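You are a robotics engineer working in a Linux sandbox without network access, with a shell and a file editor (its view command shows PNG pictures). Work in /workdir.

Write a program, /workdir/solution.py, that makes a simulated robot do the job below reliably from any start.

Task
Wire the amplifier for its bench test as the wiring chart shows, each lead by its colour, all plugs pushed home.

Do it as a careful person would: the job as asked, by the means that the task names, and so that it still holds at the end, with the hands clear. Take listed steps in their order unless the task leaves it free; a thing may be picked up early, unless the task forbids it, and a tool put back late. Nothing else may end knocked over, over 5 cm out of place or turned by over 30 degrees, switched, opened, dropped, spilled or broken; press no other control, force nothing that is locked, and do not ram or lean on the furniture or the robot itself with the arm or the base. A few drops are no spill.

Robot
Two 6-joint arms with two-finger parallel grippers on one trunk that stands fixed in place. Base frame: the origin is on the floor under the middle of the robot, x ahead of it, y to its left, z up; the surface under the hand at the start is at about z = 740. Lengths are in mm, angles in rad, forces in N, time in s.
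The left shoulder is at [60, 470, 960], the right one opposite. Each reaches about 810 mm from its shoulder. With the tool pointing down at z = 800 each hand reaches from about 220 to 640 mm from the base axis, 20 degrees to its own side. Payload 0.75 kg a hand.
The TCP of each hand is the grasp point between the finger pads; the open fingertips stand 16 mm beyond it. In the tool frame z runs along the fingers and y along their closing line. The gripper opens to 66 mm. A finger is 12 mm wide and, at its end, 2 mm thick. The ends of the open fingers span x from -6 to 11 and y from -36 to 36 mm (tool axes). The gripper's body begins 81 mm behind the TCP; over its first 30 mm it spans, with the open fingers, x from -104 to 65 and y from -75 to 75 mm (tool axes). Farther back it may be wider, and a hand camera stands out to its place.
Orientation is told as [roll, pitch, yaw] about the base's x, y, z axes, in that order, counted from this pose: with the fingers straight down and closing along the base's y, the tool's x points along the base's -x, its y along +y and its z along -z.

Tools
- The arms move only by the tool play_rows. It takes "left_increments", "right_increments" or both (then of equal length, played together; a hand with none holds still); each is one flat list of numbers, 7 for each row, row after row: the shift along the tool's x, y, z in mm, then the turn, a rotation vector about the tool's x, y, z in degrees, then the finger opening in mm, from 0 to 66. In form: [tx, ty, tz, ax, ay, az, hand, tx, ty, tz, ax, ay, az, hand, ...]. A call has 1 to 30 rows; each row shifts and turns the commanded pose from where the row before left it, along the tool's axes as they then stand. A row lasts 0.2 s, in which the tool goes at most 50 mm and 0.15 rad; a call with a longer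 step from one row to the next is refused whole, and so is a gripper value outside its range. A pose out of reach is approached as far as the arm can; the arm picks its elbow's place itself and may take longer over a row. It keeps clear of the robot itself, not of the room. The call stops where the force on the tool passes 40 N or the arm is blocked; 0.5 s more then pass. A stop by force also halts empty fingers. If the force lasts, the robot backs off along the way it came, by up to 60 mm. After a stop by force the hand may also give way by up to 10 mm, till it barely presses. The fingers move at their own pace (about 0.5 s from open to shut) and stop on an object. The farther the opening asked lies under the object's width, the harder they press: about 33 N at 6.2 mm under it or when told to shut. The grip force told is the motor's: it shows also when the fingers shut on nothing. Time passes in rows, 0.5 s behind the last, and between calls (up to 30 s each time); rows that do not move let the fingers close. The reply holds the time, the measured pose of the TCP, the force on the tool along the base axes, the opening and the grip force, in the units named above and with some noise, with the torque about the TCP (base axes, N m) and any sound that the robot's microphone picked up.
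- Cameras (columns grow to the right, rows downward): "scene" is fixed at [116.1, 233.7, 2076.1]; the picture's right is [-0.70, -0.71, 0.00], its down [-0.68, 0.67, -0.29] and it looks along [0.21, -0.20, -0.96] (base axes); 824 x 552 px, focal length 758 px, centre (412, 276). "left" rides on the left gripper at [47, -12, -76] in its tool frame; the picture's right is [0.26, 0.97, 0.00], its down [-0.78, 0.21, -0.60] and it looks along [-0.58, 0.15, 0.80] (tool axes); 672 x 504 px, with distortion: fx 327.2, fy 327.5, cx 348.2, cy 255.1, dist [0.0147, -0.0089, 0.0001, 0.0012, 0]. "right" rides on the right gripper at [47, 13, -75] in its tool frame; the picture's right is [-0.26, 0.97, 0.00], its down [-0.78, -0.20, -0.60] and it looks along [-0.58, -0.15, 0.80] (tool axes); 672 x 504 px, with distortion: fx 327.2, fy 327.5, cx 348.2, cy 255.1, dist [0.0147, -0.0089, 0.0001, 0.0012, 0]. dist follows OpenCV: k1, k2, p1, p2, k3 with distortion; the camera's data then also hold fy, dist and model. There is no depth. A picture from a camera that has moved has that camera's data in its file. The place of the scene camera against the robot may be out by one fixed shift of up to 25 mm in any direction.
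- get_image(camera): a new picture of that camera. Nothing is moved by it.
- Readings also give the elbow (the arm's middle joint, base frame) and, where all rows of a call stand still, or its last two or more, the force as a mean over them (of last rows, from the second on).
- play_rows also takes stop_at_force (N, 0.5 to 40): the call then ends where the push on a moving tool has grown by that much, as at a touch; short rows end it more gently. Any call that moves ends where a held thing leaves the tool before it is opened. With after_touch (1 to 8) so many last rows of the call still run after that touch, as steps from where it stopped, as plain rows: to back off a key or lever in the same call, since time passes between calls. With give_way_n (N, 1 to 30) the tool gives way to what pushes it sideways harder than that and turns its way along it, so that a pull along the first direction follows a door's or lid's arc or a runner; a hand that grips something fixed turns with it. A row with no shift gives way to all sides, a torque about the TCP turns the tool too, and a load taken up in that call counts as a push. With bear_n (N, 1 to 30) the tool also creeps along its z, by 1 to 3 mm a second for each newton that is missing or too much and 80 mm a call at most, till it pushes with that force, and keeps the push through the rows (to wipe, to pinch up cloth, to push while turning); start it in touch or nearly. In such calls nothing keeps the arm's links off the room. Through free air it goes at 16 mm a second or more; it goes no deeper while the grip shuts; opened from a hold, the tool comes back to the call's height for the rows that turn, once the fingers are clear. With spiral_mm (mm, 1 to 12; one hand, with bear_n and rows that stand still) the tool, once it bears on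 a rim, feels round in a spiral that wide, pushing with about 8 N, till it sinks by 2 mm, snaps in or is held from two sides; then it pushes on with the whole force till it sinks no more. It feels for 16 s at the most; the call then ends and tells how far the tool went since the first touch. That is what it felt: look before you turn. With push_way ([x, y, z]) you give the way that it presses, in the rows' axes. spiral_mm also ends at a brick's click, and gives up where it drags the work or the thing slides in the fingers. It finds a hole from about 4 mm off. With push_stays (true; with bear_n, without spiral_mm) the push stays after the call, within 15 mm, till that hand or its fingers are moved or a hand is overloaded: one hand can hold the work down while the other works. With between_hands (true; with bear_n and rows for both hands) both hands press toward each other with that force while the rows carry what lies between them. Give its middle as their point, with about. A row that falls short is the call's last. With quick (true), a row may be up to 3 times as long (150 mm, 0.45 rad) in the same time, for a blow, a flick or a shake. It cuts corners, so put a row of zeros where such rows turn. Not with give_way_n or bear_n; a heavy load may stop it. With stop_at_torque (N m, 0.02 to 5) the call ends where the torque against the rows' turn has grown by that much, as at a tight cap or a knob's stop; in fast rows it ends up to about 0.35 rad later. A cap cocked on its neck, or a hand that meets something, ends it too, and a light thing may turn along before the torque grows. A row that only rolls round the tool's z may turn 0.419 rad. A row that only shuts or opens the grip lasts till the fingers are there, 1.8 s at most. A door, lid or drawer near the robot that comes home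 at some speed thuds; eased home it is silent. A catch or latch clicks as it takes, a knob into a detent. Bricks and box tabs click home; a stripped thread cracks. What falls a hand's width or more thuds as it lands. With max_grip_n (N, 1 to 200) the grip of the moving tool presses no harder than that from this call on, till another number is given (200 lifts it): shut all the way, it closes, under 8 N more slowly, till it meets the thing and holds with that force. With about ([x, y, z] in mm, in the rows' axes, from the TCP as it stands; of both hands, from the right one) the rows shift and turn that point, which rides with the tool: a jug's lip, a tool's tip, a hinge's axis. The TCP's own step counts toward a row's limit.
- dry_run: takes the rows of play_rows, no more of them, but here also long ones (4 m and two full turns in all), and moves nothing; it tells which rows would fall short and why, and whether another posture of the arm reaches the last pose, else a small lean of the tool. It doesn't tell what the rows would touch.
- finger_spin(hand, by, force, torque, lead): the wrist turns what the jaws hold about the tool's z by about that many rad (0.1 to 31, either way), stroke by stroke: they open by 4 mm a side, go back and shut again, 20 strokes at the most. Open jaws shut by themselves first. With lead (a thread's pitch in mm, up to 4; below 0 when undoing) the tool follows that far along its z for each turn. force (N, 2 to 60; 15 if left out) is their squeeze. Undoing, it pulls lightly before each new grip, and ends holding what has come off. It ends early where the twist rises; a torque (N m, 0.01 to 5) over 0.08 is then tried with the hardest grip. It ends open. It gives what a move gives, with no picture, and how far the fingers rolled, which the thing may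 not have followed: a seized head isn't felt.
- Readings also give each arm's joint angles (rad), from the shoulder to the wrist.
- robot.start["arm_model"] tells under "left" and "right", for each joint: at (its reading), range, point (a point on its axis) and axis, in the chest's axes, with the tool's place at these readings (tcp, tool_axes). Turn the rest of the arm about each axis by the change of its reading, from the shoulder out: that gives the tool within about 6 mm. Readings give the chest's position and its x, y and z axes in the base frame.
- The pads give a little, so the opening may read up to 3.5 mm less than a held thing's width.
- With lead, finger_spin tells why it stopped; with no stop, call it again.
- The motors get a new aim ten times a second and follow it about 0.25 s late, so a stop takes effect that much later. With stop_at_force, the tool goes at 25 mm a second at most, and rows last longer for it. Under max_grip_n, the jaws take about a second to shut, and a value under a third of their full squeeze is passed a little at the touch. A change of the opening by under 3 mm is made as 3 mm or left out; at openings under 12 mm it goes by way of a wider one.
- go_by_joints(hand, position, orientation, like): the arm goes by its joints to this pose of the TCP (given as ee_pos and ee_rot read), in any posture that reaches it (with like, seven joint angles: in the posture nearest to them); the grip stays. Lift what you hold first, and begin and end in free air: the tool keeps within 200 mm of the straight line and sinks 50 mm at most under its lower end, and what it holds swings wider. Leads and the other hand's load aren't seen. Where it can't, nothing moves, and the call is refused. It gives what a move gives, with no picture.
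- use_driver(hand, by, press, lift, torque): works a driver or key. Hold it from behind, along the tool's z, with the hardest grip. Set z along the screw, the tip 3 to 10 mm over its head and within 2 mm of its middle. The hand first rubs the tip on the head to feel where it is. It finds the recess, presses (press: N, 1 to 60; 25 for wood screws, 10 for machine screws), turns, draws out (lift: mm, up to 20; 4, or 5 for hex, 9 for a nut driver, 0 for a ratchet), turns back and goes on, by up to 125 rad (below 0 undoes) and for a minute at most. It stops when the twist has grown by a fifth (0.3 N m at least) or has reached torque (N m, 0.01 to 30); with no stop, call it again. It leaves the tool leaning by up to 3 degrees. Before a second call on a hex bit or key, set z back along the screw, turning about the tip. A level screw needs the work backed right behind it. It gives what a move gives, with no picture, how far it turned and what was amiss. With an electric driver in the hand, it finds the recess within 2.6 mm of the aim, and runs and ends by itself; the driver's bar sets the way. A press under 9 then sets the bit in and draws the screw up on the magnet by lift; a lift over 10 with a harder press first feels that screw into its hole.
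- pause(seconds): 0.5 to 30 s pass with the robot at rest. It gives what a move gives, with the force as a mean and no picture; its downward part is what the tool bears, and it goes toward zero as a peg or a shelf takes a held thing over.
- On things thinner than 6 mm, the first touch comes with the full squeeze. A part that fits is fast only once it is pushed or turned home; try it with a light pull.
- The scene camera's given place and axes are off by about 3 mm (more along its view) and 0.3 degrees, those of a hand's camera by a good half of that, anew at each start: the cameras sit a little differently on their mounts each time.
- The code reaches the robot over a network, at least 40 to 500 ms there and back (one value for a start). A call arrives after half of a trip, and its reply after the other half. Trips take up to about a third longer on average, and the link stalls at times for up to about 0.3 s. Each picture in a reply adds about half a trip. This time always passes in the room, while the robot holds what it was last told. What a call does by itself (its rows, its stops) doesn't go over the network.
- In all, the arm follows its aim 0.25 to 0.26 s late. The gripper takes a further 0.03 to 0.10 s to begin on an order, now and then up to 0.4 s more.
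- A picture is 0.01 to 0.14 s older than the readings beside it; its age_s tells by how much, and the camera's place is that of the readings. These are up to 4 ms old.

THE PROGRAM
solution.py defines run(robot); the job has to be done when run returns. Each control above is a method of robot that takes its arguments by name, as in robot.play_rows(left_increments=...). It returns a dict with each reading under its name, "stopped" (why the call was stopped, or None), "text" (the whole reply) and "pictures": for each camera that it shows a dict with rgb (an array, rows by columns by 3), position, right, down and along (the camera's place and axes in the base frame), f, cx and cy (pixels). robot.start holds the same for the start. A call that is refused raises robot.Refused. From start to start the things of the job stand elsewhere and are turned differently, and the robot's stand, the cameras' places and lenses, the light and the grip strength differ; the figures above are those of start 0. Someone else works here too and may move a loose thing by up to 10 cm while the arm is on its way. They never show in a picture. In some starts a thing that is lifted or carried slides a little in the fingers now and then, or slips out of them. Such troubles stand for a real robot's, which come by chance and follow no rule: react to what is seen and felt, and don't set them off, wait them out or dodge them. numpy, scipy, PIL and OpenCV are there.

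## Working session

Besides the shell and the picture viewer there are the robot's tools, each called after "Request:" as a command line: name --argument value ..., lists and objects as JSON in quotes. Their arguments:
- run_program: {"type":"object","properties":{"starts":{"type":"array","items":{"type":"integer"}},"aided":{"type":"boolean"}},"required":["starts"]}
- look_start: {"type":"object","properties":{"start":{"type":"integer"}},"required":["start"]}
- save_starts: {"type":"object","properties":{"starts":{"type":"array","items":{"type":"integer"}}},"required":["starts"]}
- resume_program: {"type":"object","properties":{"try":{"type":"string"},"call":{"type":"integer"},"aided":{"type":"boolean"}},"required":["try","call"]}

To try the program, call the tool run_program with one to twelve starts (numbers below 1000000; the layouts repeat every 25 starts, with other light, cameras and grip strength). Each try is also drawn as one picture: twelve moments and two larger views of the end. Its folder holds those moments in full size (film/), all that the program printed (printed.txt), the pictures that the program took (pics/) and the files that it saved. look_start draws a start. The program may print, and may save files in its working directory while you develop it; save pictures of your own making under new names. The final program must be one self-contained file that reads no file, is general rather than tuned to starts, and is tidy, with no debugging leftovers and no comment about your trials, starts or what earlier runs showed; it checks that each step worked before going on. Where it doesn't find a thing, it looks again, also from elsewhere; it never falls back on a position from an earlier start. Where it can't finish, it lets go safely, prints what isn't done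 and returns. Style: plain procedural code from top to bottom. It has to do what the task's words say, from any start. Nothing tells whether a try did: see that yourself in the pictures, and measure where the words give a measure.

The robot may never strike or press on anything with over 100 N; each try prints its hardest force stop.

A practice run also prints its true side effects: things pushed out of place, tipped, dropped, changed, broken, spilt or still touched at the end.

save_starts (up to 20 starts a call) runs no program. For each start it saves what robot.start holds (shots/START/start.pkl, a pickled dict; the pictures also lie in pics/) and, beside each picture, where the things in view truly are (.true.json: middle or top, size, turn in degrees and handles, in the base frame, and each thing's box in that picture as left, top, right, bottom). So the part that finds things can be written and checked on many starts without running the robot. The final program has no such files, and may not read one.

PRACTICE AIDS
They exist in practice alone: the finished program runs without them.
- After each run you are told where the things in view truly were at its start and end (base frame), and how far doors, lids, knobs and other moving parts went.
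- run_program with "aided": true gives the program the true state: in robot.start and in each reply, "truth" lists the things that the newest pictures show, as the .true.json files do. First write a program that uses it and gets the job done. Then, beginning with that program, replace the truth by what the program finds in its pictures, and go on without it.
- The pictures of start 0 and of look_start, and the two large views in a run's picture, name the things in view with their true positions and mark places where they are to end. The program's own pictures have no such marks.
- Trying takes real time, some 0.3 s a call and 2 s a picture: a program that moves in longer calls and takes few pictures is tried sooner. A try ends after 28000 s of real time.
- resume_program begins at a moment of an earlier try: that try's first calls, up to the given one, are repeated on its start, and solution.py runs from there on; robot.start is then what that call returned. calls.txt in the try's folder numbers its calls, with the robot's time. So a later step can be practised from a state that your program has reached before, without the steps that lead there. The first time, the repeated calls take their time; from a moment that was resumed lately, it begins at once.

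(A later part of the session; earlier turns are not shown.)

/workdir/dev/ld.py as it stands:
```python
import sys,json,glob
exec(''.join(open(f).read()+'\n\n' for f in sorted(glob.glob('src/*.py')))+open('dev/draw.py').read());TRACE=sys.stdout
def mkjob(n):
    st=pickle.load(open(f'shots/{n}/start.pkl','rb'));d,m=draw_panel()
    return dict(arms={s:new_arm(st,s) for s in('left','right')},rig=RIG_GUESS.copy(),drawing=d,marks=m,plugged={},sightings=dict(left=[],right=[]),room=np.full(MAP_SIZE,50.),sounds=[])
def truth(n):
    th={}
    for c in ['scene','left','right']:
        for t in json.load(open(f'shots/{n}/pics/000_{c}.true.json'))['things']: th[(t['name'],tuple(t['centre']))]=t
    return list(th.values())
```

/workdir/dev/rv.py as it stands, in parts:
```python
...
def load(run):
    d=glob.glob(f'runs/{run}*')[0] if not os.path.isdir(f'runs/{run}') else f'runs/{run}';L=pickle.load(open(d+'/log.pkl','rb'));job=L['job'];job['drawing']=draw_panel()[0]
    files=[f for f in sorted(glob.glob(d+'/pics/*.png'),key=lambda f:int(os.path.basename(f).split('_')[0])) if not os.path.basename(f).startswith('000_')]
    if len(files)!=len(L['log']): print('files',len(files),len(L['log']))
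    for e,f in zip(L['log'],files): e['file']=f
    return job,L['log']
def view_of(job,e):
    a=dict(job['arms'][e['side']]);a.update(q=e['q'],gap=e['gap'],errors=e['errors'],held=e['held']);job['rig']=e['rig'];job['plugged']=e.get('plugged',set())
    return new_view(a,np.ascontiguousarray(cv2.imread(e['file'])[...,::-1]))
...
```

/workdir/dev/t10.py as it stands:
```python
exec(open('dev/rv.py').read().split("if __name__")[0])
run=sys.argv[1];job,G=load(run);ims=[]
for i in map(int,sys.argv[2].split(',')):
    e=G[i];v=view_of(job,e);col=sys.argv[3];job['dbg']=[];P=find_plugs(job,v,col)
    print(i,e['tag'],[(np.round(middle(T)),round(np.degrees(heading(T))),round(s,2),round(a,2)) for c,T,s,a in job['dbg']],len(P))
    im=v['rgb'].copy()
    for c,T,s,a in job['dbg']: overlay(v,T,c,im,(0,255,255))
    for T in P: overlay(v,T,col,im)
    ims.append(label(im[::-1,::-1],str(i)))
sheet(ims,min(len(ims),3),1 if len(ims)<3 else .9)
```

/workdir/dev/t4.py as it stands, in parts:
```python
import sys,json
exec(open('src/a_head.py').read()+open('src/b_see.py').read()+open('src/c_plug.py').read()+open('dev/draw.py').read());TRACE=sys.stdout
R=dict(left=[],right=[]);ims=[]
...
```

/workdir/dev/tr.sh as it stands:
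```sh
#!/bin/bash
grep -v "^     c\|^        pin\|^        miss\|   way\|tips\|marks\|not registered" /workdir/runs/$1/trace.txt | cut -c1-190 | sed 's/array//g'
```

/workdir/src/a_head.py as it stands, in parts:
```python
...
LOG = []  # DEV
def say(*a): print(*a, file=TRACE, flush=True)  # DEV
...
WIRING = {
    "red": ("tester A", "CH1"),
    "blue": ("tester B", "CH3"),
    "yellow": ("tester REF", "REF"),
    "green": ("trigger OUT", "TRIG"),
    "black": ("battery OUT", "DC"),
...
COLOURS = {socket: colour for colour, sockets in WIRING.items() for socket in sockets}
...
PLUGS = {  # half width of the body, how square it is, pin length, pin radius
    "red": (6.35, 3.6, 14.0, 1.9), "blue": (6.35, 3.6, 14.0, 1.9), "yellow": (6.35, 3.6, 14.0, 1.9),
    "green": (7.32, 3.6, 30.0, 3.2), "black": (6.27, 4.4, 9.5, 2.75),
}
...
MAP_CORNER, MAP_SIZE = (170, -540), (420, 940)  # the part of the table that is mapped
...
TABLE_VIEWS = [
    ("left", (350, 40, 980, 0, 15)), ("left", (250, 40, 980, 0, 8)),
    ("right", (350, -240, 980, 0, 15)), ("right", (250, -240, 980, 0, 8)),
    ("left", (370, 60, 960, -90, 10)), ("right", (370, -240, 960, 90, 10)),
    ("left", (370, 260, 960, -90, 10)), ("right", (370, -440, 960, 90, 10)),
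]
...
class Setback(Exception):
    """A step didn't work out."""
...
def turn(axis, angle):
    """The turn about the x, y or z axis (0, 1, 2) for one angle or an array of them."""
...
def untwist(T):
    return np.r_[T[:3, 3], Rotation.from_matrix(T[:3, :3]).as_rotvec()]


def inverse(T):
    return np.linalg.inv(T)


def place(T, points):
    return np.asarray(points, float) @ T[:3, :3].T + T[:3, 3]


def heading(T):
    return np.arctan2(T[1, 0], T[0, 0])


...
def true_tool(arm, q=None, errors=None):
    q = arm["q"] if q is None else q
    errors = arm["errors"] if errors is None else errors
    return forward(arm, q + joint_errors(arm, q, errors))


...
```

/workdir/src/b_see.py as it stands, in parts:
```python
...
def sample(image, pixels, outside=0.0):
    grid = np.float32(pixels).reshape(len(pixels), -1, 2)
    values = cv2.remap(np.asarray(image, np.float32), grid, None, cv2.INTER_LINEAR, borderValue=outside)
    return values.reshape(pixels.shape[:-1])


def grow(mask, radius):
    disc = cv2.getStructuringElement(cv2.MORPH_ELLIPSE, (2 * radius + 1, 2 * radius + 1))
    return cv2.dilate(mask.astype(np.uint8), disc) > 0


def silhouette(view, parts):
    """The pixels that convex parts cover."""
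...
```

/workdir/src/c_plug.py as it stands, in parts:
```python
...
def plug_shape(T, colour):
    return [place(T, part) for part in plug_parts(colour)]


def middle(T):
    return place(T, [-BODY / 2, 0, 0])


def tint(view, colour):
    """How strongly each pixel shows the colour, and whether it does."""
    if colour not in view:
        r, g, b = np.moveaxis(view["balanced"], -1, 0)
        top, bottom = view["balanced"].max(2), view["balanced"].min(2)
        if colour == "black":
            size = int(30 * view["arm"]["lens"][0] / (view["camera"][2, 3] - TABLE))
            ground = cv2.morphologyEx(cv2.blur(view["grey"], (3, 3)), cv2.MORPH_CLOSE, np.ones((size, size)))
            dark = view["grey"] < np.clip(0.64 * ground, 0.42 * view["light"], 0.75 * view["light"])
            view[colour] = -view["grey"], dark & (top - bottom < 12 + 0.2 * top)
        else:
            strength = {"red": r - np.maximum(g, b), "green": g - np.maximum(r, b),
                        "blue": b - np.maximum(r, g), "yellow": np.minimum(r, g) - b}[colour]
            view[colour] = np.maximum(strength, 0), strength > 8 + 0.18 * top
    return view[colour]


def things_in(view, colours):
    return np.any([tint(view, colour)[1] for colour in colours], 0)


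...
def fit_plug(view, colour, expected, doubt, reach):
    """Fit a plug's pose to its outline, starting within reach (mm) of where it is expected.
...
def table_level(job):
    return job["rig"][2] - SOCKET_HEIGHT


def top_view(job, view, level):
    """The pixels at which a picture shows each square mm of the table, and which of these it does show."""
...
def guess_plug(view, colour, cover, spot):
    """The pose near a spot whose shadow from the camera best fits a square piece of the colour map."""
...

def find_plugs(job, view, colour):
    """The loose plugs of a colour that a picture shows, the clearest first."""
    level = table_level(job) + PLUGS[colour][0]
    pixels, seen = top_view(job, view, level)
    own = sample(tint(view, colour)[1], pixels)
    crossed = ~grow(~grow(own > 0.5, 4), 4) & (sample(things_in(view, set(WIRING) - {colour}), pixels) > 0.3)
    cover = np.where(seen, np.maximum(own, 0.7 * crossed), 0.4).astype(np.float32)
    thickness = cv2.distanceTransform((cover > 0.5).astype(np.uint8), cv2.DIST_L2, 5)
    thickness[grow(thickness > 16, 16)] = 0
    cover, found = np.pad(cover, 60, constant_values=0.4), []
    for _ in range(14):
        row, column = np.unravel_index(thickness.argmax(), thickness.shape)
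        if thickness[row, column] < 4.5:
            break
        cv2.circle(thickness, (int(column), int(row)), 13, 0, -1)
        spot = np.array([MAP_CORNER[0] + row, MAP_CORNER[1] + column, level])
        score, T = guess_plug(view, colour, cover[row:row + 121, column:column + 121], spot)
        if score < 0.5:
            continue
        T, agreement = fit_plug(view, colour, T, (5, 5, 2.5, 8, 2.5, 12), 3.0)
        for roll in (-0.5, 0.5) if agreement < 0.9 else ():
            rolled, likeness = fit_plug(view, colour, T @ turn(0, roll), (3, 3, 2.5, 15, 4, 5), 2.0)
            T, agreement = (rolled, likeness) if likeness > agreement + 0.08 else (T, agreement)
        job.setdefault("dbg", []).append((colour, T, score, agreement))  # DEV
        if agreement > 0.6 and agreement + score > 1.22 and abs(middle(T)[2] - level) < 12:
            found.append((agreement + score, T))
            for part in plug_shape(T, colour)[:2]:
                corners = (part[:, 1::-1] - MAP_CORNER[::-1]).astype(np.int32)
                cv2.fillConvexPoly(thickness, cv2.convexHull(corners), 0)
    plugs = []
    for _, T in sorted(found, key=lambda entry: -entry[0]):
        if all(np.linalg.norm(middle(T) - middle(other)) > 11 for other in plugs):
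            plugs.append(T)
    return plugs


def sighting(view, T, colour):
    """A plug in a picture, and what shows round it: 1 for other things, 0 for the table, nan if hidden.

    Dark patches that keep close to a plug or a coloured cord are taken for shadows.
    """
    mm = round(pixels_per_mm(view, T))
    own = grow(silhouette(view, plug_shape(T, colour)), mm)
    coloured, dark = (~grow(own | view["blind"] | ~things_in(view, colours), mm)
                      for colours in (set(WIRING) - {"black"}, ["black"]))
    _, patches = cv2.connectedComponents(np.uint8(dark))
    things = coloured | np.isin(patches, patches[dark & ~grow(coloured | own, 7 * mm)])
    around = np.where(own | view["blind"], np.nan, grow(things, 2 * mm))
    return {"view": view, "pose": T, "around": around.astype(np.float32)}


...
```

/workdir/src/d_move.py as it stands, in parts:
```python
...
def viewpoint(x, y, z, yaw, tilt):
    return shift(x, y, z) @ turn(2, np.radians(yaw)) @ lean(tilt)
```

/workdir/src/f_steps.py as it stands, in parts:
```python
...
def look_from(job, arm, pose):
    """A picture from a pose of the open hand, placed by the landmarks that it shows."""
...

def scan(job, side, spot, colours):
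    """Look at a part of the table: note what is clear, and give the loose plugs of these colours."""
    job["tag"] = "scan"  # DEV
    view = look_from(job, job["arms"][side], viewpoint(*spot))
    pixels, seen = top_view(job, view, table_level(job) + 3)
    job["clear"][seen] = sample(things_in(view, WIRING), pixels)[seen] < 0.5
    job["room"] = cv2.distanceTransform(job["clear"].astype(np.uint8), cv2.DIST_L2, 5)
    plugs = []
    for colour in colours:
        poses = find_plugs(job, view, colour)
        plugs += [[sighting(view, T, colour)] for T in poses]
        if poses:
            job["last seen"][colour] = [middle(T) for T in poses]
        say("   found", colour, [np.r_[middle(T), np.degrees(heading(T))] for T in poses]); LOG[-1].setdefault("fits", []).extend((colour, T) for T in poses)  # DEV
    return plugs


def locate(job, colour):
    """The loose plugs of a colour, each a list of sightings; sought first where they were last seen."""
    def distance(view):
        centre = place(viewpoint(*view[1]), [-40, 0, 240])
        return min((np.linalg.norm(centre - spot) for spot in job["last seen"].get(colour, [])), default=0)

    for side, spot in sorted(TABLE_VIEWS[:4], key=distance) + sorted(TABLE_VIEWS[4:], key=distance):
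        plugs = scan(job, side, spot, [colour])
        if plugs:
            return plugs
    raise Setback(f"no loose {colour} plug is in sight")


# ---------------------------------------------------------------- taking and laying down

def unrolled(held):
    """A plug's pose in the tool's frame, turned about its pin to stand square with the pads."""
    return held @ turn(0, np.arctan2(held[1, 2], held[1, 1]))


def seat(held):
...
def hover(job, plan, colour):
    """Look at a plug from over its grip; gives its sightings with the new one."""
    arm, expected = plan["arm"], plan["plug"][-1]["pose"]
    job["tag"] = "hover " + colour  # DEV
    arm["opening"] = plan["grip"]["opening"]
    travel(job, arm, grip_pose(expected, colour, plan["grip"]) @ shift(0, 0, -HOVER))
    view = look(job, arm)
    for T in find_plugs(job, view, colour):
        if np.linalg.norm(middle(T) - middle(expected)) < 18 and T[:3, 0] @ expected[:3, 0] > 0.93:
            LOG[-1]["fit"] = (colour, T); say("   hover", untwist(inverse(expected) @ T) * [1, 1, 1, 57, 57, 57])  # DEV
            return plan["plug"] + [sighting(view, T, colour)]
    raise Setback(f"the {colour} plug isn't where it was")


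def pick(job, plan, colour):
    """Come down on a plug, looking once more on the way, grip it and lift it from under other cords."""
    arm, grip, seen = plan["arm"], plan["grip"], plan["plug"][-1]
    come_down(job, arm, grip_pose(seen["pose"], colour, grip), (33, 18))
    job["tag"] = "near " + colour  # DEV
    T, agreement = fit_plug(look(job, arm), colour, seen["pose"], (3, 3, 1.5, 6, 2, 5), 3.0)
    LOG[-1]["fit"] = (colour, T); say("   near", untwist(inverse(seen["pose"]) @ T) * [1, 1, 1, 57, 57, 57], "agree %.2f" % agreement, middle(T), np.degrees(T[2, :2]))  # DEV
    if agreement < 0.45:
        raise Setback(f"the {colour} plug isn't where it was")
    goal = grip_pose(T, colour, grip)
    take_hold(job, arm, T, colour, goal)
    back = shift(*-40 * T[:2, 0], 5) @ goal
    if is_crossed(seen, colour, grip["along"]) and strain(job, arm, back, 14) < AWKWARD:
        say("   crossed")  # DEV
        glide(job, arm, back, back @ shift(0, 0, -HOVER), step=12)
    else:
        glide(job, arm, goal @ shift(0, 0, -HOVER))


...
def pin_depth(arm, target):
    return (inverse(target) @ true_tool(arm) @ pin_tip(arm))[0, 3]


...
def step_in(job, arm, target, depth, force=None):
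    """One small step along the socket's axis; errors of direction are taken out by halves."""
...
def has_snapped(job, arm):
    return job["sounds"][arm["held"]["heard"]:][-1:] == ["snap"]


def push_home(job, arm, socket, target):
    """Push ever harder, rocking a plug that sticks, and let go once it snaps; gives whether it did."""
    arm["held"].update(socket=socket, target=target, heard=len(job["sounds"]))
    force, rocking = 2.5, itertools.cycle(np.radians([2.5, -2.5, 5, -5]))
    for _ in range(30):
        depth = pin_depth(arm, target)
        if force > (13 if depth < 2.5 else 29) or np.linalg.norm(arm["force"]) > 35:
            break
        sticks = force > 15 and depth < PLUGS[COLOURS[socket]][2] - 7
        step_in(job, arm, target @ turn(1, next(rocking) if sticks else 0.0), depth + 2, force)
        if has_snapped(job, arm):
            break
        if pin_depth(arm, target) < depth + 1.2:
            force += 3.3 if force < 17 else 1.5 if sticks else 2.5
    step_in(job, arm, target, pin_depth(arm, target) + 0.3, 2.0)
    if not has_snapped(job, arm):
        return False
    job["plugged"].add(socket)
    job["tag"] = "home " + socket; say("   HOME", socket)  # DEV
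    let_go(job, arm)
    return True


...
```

View /workdir/v/a.png

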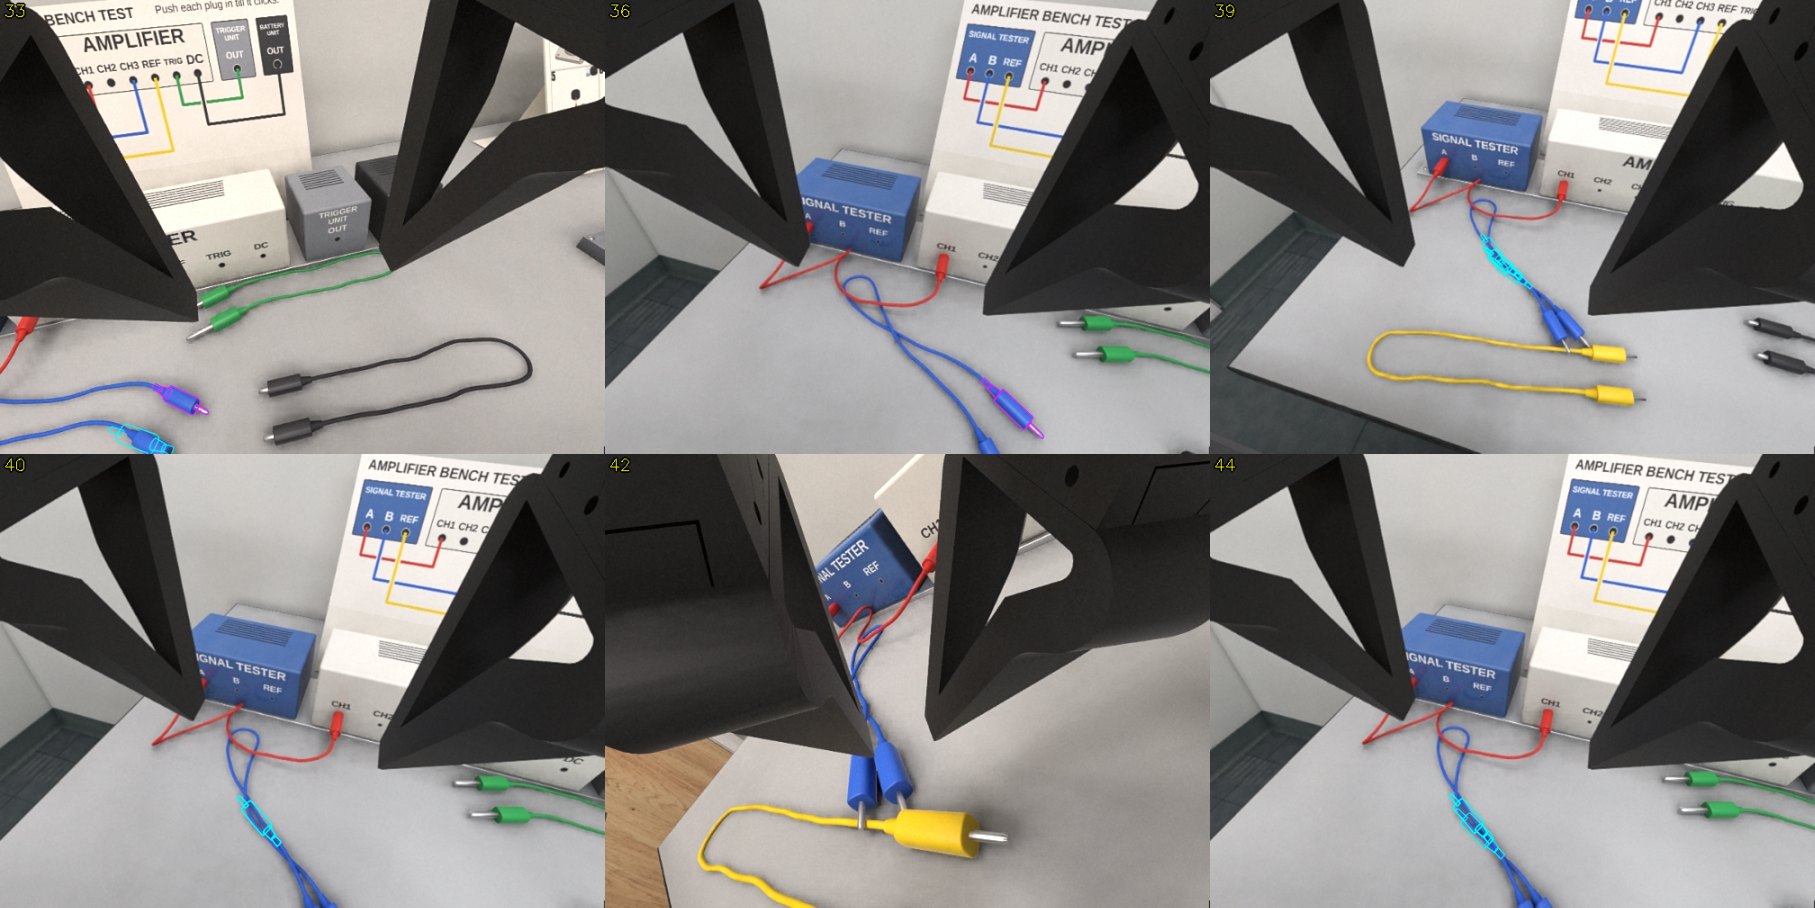

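```bash
cd /workdir && cat > dev/t11.py <<'EOF'
exec(open('dev/rv.py').read().split("if __name__")[0])
job,G=load('013_start12')
for i in (39,42):
    view=view_of(job,G[i]);colour='blue'
    level = table_level(job) + PLUGS[colour][0]
    pixels, seen = top_view(job, view, level)
    own = sample(tint(view, colour)[1], pixels)
    cover = np.where(seen, own, 0.4).astype(np.float32)
    thickness = cv2.distanceTransform((cover > 0.5).astype(np.uint8), cv2.DIST_L2, 5)
    row, column = np.unravel_index(thickness.argmax(), thickness.shape)
    print(thickness.max(),row,column)
    c=np.pad(cover,60,constant_values=.4)[row:row+121,column:column+121]
    print(guess_plug(view,colour,c,np.array([MAP_CORNER[0] + row, MAP_CORNER[1] + column, level])))
    cv2.imwrite(f'v/c{i}.png',cv2.resize(c*255,None,fx=4,fy=4))
cv2.imwrite('v/a.png',np.hstack([cv2.imread(f'v/c{i}.png') for i in (39,42)]))
EOF
python3 dev/t11.py; ls runs
```

```text
15.593798 186 531
(np.float32(0.4755266), array([[ -0.7,   0.7,   0. , 345.7],
       [ -0.7,  -0.7,   0. , -30.3],
       [  0. ,   0. ,   1. , 745.1],
       [  0. ,   0. ,   0. ,   1. ]]))
12.793798 178 541
(np.float32(0.47241068), array([[ -0.7,   0.7,   0. , 344.7],
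       [ -0.7,  -0.7,   0. , -26.3],
       [  0. ,   0. ,   1. , 745. ],
       [  0. ,   0. ,   0. ,   1. ]]))
003_start7
004_start0
005_start1
005_start2
006_start1
007_start1
008_start1
009_start1
010_start1
011_start1
012_start1
013_start12
013_start20
013_start3[ WARN:0@0.530] global loadsave.cpp:1063 imwrite_ Unsupported depth image for selected encoder is fallbacked to CV_8U.
```

View /workdir/v/a.png

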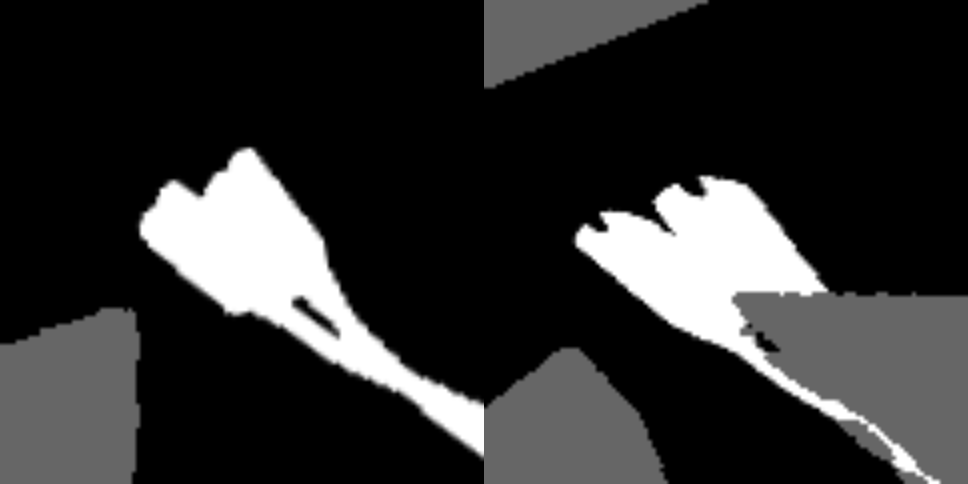

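```bash
cd /workdir && python3 - <<'EOF'
s=open('src/c_plug.py').read()
a=s.index('def find_plugs');b=s.index('def sighting')
s=s[:a]+'''def find_plugs(job, view, colour):
    """The loose plugs of a colour that a picture shows, the clearest first.

    Less is asked of the shape where a patch is so thick that two plugs may lie side by side.
    """
    level = table_level(job) + PLUGS[colour][0]
    pixels, seen = top_view(job, view, level)
    own = sample(tint(view, colour)[1], pixels)
    crossed = ~grow(~grow(own > 0.5, 4), 4) & (sample(things_in(view, set(WIRING) - {colour}), pixels) > 0.3)
    cover = np.where(seen, np.maximum(own, 0.7 * crossed), 0.4).astype(np.float32)
    thickness = cv2.distanceTransform((cover > 0.5).astype(np.uint8), cv2.DIST_L2, 5)
    thickness[grow(thickness > 20, 20)] = 0
    slack, found = np.clip((cv2.dilate(thickness, np.ones((15, 15))) - 9) / 20, 0, 0.15), []
    for _ in range(14):
        row, column = np.unravel_index(thickness.argmax(), thickness.shape)
        if thickness[row, column] < 4.5:
            break
        cv2.circle(thickness, (int(column), int(row)), 13, 0, -1)
        spot = np.array([MAP_CORNER[0] + row, MAP_CORNER[1] + column, level])
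        piece = np.pad(cover, 60, constant_values=0.4)[row:row + 121, column:column + 121]
        score, T = guess_plug(view, colour, piece, spot)
        score += slack[row, column]
        if score < 0.5:
            continue
        T, agreement = fit_plug(view, colour, T, (5, 5, 2.5, 8, 2.5, 12), 3.0)
        for roll in (-0.5, 0.5) if agreement < 0.9 else ():
            rolled, likeness = fit_plug(view, colour, T @ turn(0, roll), (3, 3, 2.5, 15, 4, 5), 2.0)
            T, agreement = (rolled, likeness) if likeness > agreement + 0.08 else (T, agreement)
        job.setdefault("dbg", []).append((colour, T, score, agreement))  # DEV
        if agreement + slack[row, column] > max(0.6, 1.22 - score) and abs(middle(T)[2] - level) < 12:
            found.append((agreement + score, T))
            taken = sample(silhouette(view, plug_shape(T, colour)[:2]), pixels) > 0.5
            cover[taken], thickness[taken] = 0.2, 0
    plugs = []
    for _, T in sorted(found, key=lambda entry: -entry[0]):
        if all(np.linalg.norm(middle(T) - middle(other)) > 10 for other in plugs):
            plugs.append(T)
    return plugs


'''+s[b:]
open('src/c_plug.py','w').write(s)
EOF
python3 dev/t10.py 013_start12 39,41,42,43,45,46 blue
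```

```text
39 scan [(array([351.,  -3., 745.]), -142, np.float32(0.62), np.float64(0.94)), (array([358., -18., 745.]), -130, np.float32(0.81), np.float64(0.6)), (array([383.,  18., 745.]), -120, np.float32(0.57), 0.0), (array([418.,  76., 745.]), 60, np.float32(0.64), 0.0), (array([418.,  75., 746.]), 60, np.float32(0.65), np.float64(0.41)), (array([407.,  61., 744.]), 65, np.float32(0.61), np.float64(0.36)), (array([383.,  18., 745.]), -120, np.float32(0.57), 0.0), (array([434.,  91., 745.]), 45, np.float32(0.57), 0.0)] 2
41 scan [(array([357., -17., 744.]), -130, np.float32(0.71), np.float64(0.97)), (array([362.,  11., 745.]), 38, np.float32(0.55), np.float64(0.33)), (array([350.,   1., 745.]), -142, np.float32(0.58), np.float64(0.94))] 2
42 hover blue [(array([356., -17., 746.]), -130, np.float32(0.64), np.float64(1.0)), (array([348.,  -1., 748.]), -142, np.float32(0.63), np.float64(0.57))] 2
43 scan [(array([358., -18., 744.]), -130, np.float32(0.62), np.float64(0.61)), (array([351.,  -2., 744.]), -142, np.float32(0.75), np.float64(0.92)), (array([420.,  78., 745.]), 59, np.float32(0.63), np.float64(0.43)), (array([413.,  70., 745.]), 60, np.float32(0.62), 0.0), (array([420.,  78., 745.]), 59, np.float32(0.62), np.float64(0.43)), (array([382.,  19., 745.]), -120, np.float32(0.57), 0.0)] 2
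45 scan [(array([356., -17., 744.]), -130, np.float32(0.72), np.float64(0.95)), (array([358.,   8., 744.]), 38, np.float32(0.57), np.float64(0.44)), (array([350.,   1., 745.]), -142, np.float32(0.55), np.float64(0.95))] 2
46 hover blue [(array([355., -17., 747.]), -132, np.float32(0.67), np.float64(0.97)), (array([346.,   0., 747.]), -143, np.float32(0.73), np.float64(0.67))] 2
```

View /workdir/v/a.png

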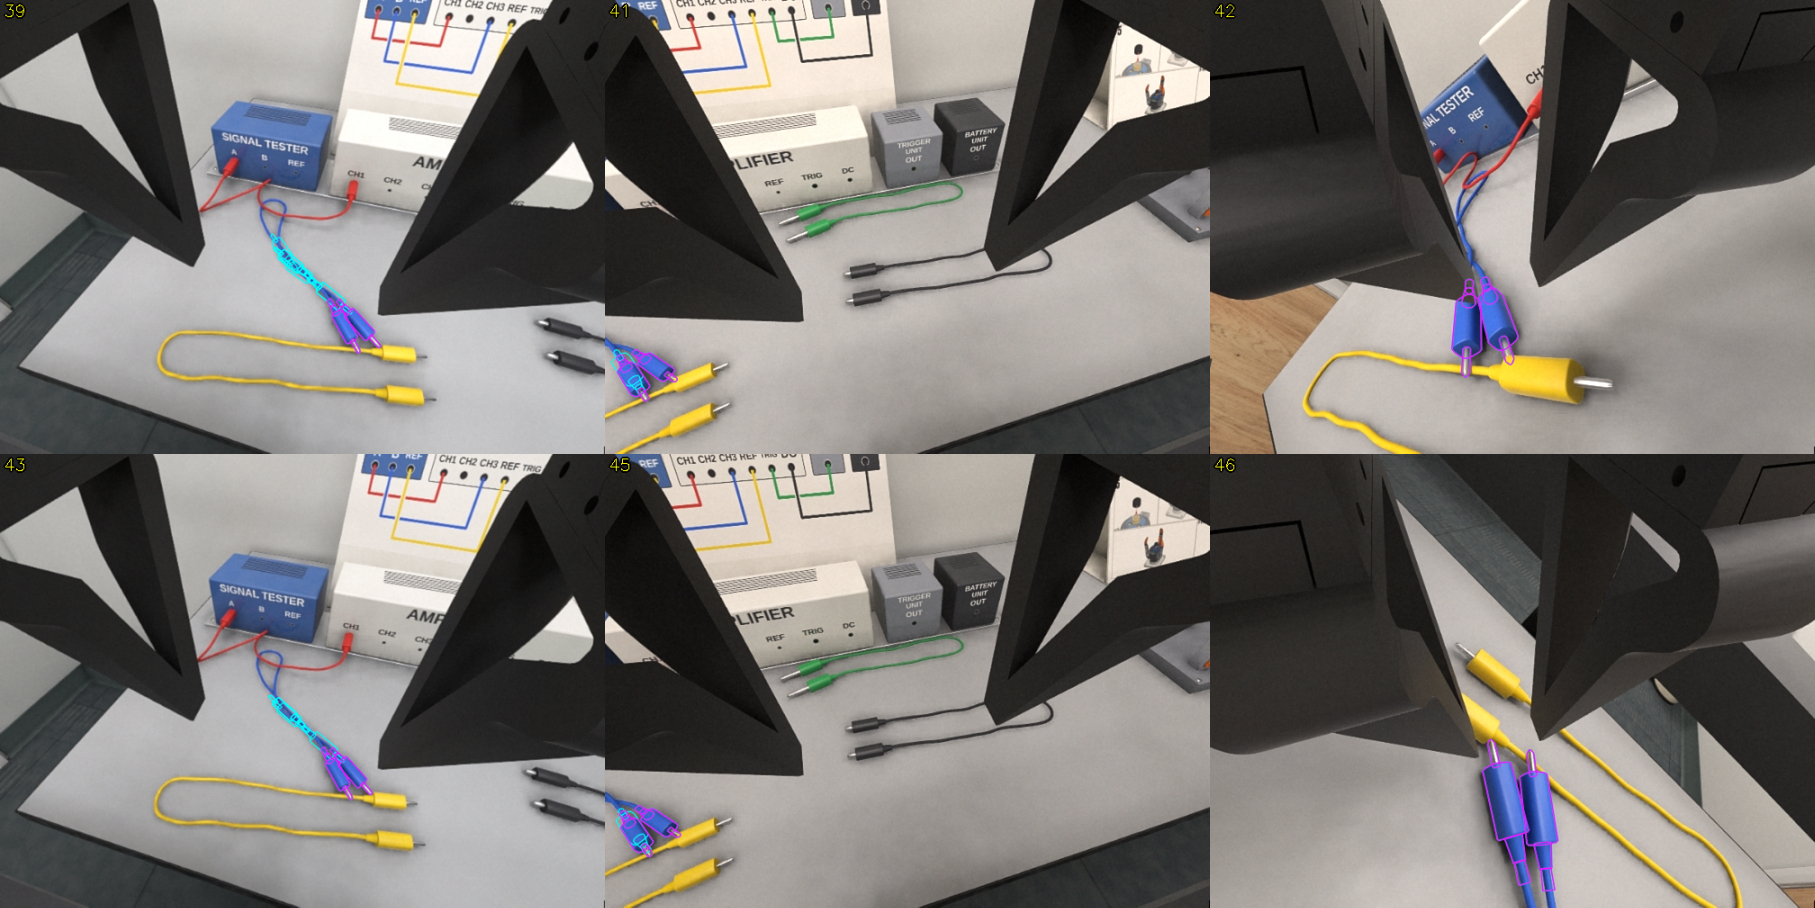

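```bash
cd /workdir && dev/tr.sh 013_start12 | awk '/PIC 12 /,/PIC 54 /' | grep -v "near\b.*agree\|   held\|   roll\|   socket"
```

```text
   PIC 12 scan
   found red []
   found blue []
   found yellow [([336.8, -56.1, 743.8, -80.7]), ([299.1, -62.2, 743.7, -80.7])]
   found green [([ 504.1, -185.6,  744.4,  106.3]), ([ 539.9, -175.2,  745.3,  106.3])]
   found black [([ 413.2, -234.6,  744.6,   86.4]), ([ 375.2, -232.2,  744.8,   86.4])]
   PIC 13 scan
   found red [([ 518. ,  -11.5,  744.3, -116. ]), ([ 483.6,    5. ,  744.2, -115.3])]
   found blue [([ 427.8, -137.9,  743.6, -127.7]), ([ 397.3, -114.8,  743.9, -127.5])]
   found yellow []
   found green [([ 502.8, -185.4,  744.9,  106.1]), ([ 539.1, -174.7,  745.1,  106.3])]
   found black []
   PIC 14 scan
   found red [([ 486.7,    3.8,  743.2, -114. ]), ([ 520. ,  -12.3,  744. , -115.9])]
   found blue []
   found yellow [([337.9, -58.5, 743.4, -79.6]), ([300.1, -64.6, 743.7, -79.8])]
   found green []
   found black [([ 376.5, -233.3,  744.8,   86.6]), ([ 414.5, -235.7,  744.6,   86.7])]
   PIC 15 scan
   found red [([ 518.2,  -11.8,  744.4, -115.4]), ([ 484.5,    4.3,  743.5, -114.6])]
   found blue [([ 428.3, -139.7,  743. , -126.9])]
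   found yellow []
   found green [([ 539.6, -175.7,  744.7,  106.7]), ([ 503.1, -186. ,  744.8,  106.5])]
   found black []
== order ['tester A', 'CH1', 'tester B', 'CH3', 'battery OUT', 'DC', 'trigger OUT', 'TRIG', 'tester REF', 'REF']
   PIC 16 scan
   found red [([ 484.7,    4.8,  743.7, -114.9]), ([ 518.5,  -11.3,  744.5, -115.3])]
== direct red tester A inf False
== relay 4.08 ('right', {'tilt': 20, 'along': 16, 'roll': -22, 'flip': 1, 'height': 1.0, 'opening': 20.7}, ([ 390. ,   30. ,  744.5, -115.3]), 'crowd 0.00')
   PIC 17 hover red
   hover [ 0.9 -1.3  0.3 -4.3 -0.3 -0.1]
   crowding 0.00 more 0.00
   off [3.1 0.1 0.9]
   PIC 18 near red
   off [0.2 0.5 0. ]
   off [-0.5 -1.  -0.9]
   PIC 19 scan
   found red [([ 485. ,    4.2,  743.3, -114.9]), ([ 392.1,   26.4,  742.9, -142.2])]
== direct red tester A 1.22 ('left', {'tilt': 20, 'along': 16, 'roll': 0, 'flip': 0, 'height': 1.0, 'opening': 23.7}, 'crowd 0.00')
   PIC 20 hover red
   hover [ 2.5 -0.4  1.9 -2.3  1.4  0. ]
   crowding 0.00 more 0.00
   off [-1.  -0.5  0.3]
   PIC 21 near red
   off [-0.3 -0.1 -0.3]
   PIC 22 held tester A
   PIC 23 close tester A
   HOME tester A
   PIC 24 scan
   found red [([ 492.5,   27.9,  743.3, -107.9])]
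== direct red CH1 inf False
== relay 8.29 ('right', {'tilt': 30, 'along': 16, 'roll': -12, 'flip': 1, 'height': 4.5, 'opening': 20.7}, ([ 390. ,   60. ,  743.3, -107.9]), 'crowd 2.95')
   PIC 25 hover red
   hover [  0.8  -2.9   2.2 -10.8  -1.5  -1. ]
   crowding 4.92 more 1.97
== direct red CH1 9.05 ('left', {'tilt': 20, 'along': 16, 'roll': 10, 'flip': 0, 'height': 1.0, 'opening': 20.7}, 'crowd 4.91')
== relay 8.75 ('left', {'tilt': 0, 'along': 16, 'roll': 12, 'flip': 0, 'height': 1.0, 'opening': 20.7}, ([ 390. ,   60. ,  744.4, -109.1]), 'crowd 4.97')
   PIC 26 hover red
   hover [ 1.2  1.2 -0.6 -2.3  1.9  0.8]
   crowding 4.91 more -0.06
   off [2.5 0.  0.7]
   PIC 27 near red
   off [ 1.4  2.9 -1.5]
   off [ 1.5  0.9 -2.1]
   PIC 28 scan
   found red [([ 389.8,   62.8,  744.7, -131.7])]
== direct red CH1 1.46 ('left', {'tilt': 25, 'along': 16, 'roll': 0, 'flip': 0, 'height': 1.0, 'opening': 23.7}, 'crowd 0.00')
   PIC 29 hover red
   hover [ 1.7 -1.2  0.1 -4.3  1.2 -0.1]
   crowding 0.00 more 0.00
   off [0.2 0.9 0.2]
   PIC 30 near red
   off [-0.9  1.1  0.5]
   PIC 31 held CH1
   PIC 32 close CH1
   HOME CH1
   PIC 33 scan
   found blue [([ 427.6, -137.9,  743.6, -127.3])]
== direct blue tester B inf False
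== relay 2.73 ('right', {'tilt': 10, 'along': 16, 'roll': 0, 'flip': 1, 'height': 1.0, 'opening': 23.7}, ([390. , -30. , 743.6, -97.3]), 'crowd 0.00')
   PIC 34 hover blue
   hover [ 0.2 -1.   1.7 -3.5  0.1  0. ]
   crowding 0.00 more 0.00
   off [-0.3  0.6 -0.6]
   PIC 35 near blue
   off [ 1.4 -0.3 -0.2]
   off [-0.4 -0.1 -0.5]
   PIC 36 scan
   found blue [([ 415.3,  -72.5,  743.8, -123. ])]
== direct blue tester B inf False
== relay 2.72 ('right', {'tilt': 10, 'along': 16, 'roll': 0, 'flip': 1, 'height': 1.0, 'opening': 23.7}, ([360. ,  -0. , 743.8, -93. ]), 'crowd 0.00')
   PIC 37 hover blue
   hover [-0.1 -1.7  2.2 -5.8 -1.3 -0.5]
   crowding 0.00 more 0.00
   off [-0.1 -0.3 -0.3]
   PIC 38 near blue
   off [-0.2 -0.6 -0.1]
   off [ -8.3  -2.4 -10. ]
   PIC 39 scan
   found blue []
   PIC 40 scan
   found blue []
   PIC 41 scan
   found blue [([ 356.7,  -16.5,  744.5, -130.3])]
== direct blue tester B 6.62 ('left', {'tilt': 20, 'along': 16, 'roll': 0, 'flip': 0, 'height': 1.0, 'opening': 23.7}, 'crowd 5.48')
== relay 5.01 ('right', {'tilt': 30, 'along': 8, 'roll': 32, 'flip': 1, 'height': 1.0, 'opening': 20.7}, ([ 360. ,   90. ,  744.5, -130.3]), 'crowd 0.03')
   PIC 42 hover blue
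!! setback the blue plug isn't where it was
   PIC 43 scan
   found blue []
   PIC 44 scan
   found blue []
   PIC 45 scan
   found blue [([ 356.4,  -16.8,  744.4, -130.2])]
== direct blue tester B 7.61 ('left', {'tilt': 20, 'along': 16, 'roll': 0, 'flip': 0, 'height': 1.0, 'opening': 23.7}, 'crowd 5.47')
== relay 6.56 ('right', {'tilt': -10, 'along': 8, 'roll': -32, 'flip': 0, 'height': 1.0, 'opening': 20.7}, ([ 270. ,  -30. ,  744.4, -100.2]), 'crowd 0.64')
   PIC 46 hover blue
   hover [ 1.  -1.1  1.5  2.8  2.4 -1.4]
   crowding 4.78 more 4.13
== direct blue tester B 7.65 ('left', {'tilt': 25, 'along': 16, 'roll': 0, 'flip': 0, 'height': 1.0, 'opening': 23.7}, 'crowd 5.50')
== relay 8.26 ('left', {'tilt': 0, 'along': 8, 'roll': 12, 'flip': 0, 'height': 1.0, 'opening': 20.7}, ([ 390. ,  120. ,  746.6, -131.5]), 'crowd 4.55')
   PIC 47 hover blue
   hover [ 1.1  1.9 -1.8 -4.9 -0.8  1.5]
   crowding 4.51 more -0.04
   off [0.2 0.6 0.5]
   PIC 48 near blue
   off [-0.3 -1.3 -0.9]
   off [ 1.1 -0.7 -1. ]
   PIC 49 scan
   found blue [([ 351.1,  176.1,  743.9, -160.8]), ([ 386.3,  123. ,  743.7, -128.2])]
== direct blue tester B 0.71 ('left', {'tilt': 20, 'along': 16, 'roll': 0, 'flip': 0, 'height': 1.0, 'opening': 23.7}, 'crowd 0.00')
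   PIC 50 hover blue
   hover [ 3.6  0.8  1.   3.7  1.9 -0.7]
   crowding 0.00 more 0.00
   off [ 0.   0.4 -0.1]
   PIC 51 near blue
   off [-0.6 -0.7 -0.5]
   PIC 52 held tester B
   PIC 53 close tester B
   HOME tester B
   PIC 54 scan
```

```bash
cd /workdir && cp -r src bak/src013 && python3 - <<'EOF'
s=open('src/c_plug.py').read()
s=s.replace("agreement + slack[row, column] > max(0.6, 1.22 - score)","agreement + slack[row, column] / 2 > max(0.6, 1.22 - score)")
s=s.replace('''def tint(view, colour):''','''def apart(T, other):
    """How unlike two poses of a plug are: the distance of their middles, and more if they point differently."""
    return np.linalg.norm(middle(T) - middle(other)) + 100 * (1 - T[:3, 0] @ other[:3, 0])


def tint(view, colour):''',1)
open('src/c_plug.py','w').write(s)
s=open('src/f_steps.py').read()
a=s.index('def scan(');b=s.index('# ---------------------------------------------------------------- taking')
s=s[:a]+'''def scan(job, side, spot, colours):
    """Look at a part of the table: note what is clear, and give sightings of the loose plugs of these colours."""
    job["tag"] = "scan"  # DEV
    view = look_from(job, job["arms"][side], viewpoint(*spot))
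    pixels, seen = top_view(job, view, table_level(job) + 3)
    job["clear"][seen] = sample(things_in(view, WIRING), pixels)[seen] < 0.5
    job["room"] = cv2.distanceTransform(job["clear"].astype(np.uint8), cv2.DIST_L2, 5)
    sightings = []
    for colour in colours:
        poses = find_plugs(job, view, colour)
        sightings += [sighting(view, T, colour) for T in poses]
        if poses:
            job["last seen"][colour] = [middle(T) for T in poses]
        say("   found", colour, [np.r_[middle(T), np.degrees(heading(T))] for T in poses]); LOG[-1].setdefault("fits", []).extend((colour, T) for T in poses)  # DEV
    return sightings


def locate(job, colour):
    """The loose plugs of a colour, each a list of sightings; sought first where they were last seen."""
    def distance(view):
        centre = place(viewpoint(*view[1]), [-15, 0, 240])
        return min((np.linalg.norm(centre - spot) for spot in job["last seen"].get(colour, [])), default=0)

    plugs, loose = [], len(set(WIRING[colour]) - job["plugged"])
    for count, view in enumerate(sorted(TABLE_VIEWS[:4], key=distance) + sorted(TABLE_VIEWS[4:], key=distance)):
        for seen in scan(job, *view, [colour]):
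            known = [plug for plug in plugs if apart(plug[-1]["pose"], seen["pose"]) < 11]
            if known:
                known[0].append(seen)
            else:
                plugs.append([seen])
        if len(plugs) >= (loose if count < 2 else 1):
            return plugs
    raise Setback(f"no loose {colour} plug is in sight")


'''+s[b:]
old=s[s.index('    for T in find_plugs(job, view, colour):\n        if np.linalg.norm(middle(T) - middle(expected))'):s.index('def pick(')]
s=s.replace(old,'''    T = min(find_plugs(job, view, colour), key=lambda T: apart(T, expected), default=None)
    if T is None or apart(T, expected) > 18:
        raise Setback(f"the {colour} plug isn't where it was")
    LOG[-1]["fit"] = (colour, T); say("   hover", untwist(inverse(expected) @ T) * [1, 1, 1, 57, 57, 57])  # DEV
    return plan["plug"] + [sighting(view, T, colour)]


''')
old=s[s.index('    force, rocking = 2.5'):s.index('        if has_snapped(job, arm):\n            break')]
s=s.replace(old,'''    force, lead, rocking = 2.5, 2, itertools.cycle(np.radians([2.5, -2.5, 5, -5]))
    for _ in range(30):
        depth, felt = pin_depth(arm, target), np.linalg.norm(arm["force"])
        if force > (13 if depth < 2.5 else 29) or (felt > 37.5 and lead == 0):
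            break
        if felt > 31:  # a stretched arm is stiff along itself, so that its lead loads the pin sideways
            lead = max(lead - 1, 0)
        sticks = force > 15 and depth < PLUGS[COLOURS[socket]][2] - 7
        step_in(job, arm, target @ turn(1, next(rocking) if sticks else 0.0), depth + lead, force)
''')
open('src/f_steps.py','w').write(s)
EOF
cat > dev/t12.py <<'EOF'
exec(open('dev/rv.py').read().split("if __name__")[0])
# where do the table views see plugs? compare the sort key with what was found
for run in sys.argv[1:]:
    job,G=load(run)
    for i,e in enumerate(G):
        if e['tag']=='scan' and i<17:
            v=view_of(job,e);T=true_tool(v['arm']);px,seen=top_view(job,v,746)
            d=cv2.distanceTransform(np.pad(seen,1).astype(np.uint8),cv2.DIST_L2,5);r,c=np.unravel_index(d.argmax(),d.shape)
            print(i,e['side'],T[:3,3],'centre',place(T,[-40,0,240]),place(T,[-15,0,240]),'best',r+MAP_CORNER[0],c+MAP_CORNER[1],d.max())
            cv2.imwrite(f'v/m{i}.png',seen[::-1,::-1].astype(np.uint8)*200+30)
cv2.imwrite('v/a.png',np.vstack([np.hstack([cv2.imread(f'v/m{i}.png') for i in p]) for p in ((15,13),(14,12))]))
EOF
python3 dev/t12.py 013_start12
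```

```text
12 right [ 251.  -239.3  980.5] centre [ 324.4 -238.   748.6] [ 299.7 -238.   745.1] best 443 -268 113.87598
13 right [ 349.9 -236.6  979.2] centre [ 451.6 -235.7  758.2] [ 427.5 -235.7  751.6] best 451 -293 106.0
14 left [253.   39.6 983.3] centre [326.8  38.  751.4] [302.1  37.9 747.8] best 343 74 119.08838
15 left [356.   43.1 980.4] centre [456.7  42.6 758.9] [432.6  42.7 752.5] best 451 116 108.25427
16 left [351.8  40.2 980.1] centre [452.8  40.9 758.7] [428.6  41.  752.2] best 450 111 109.7876
```

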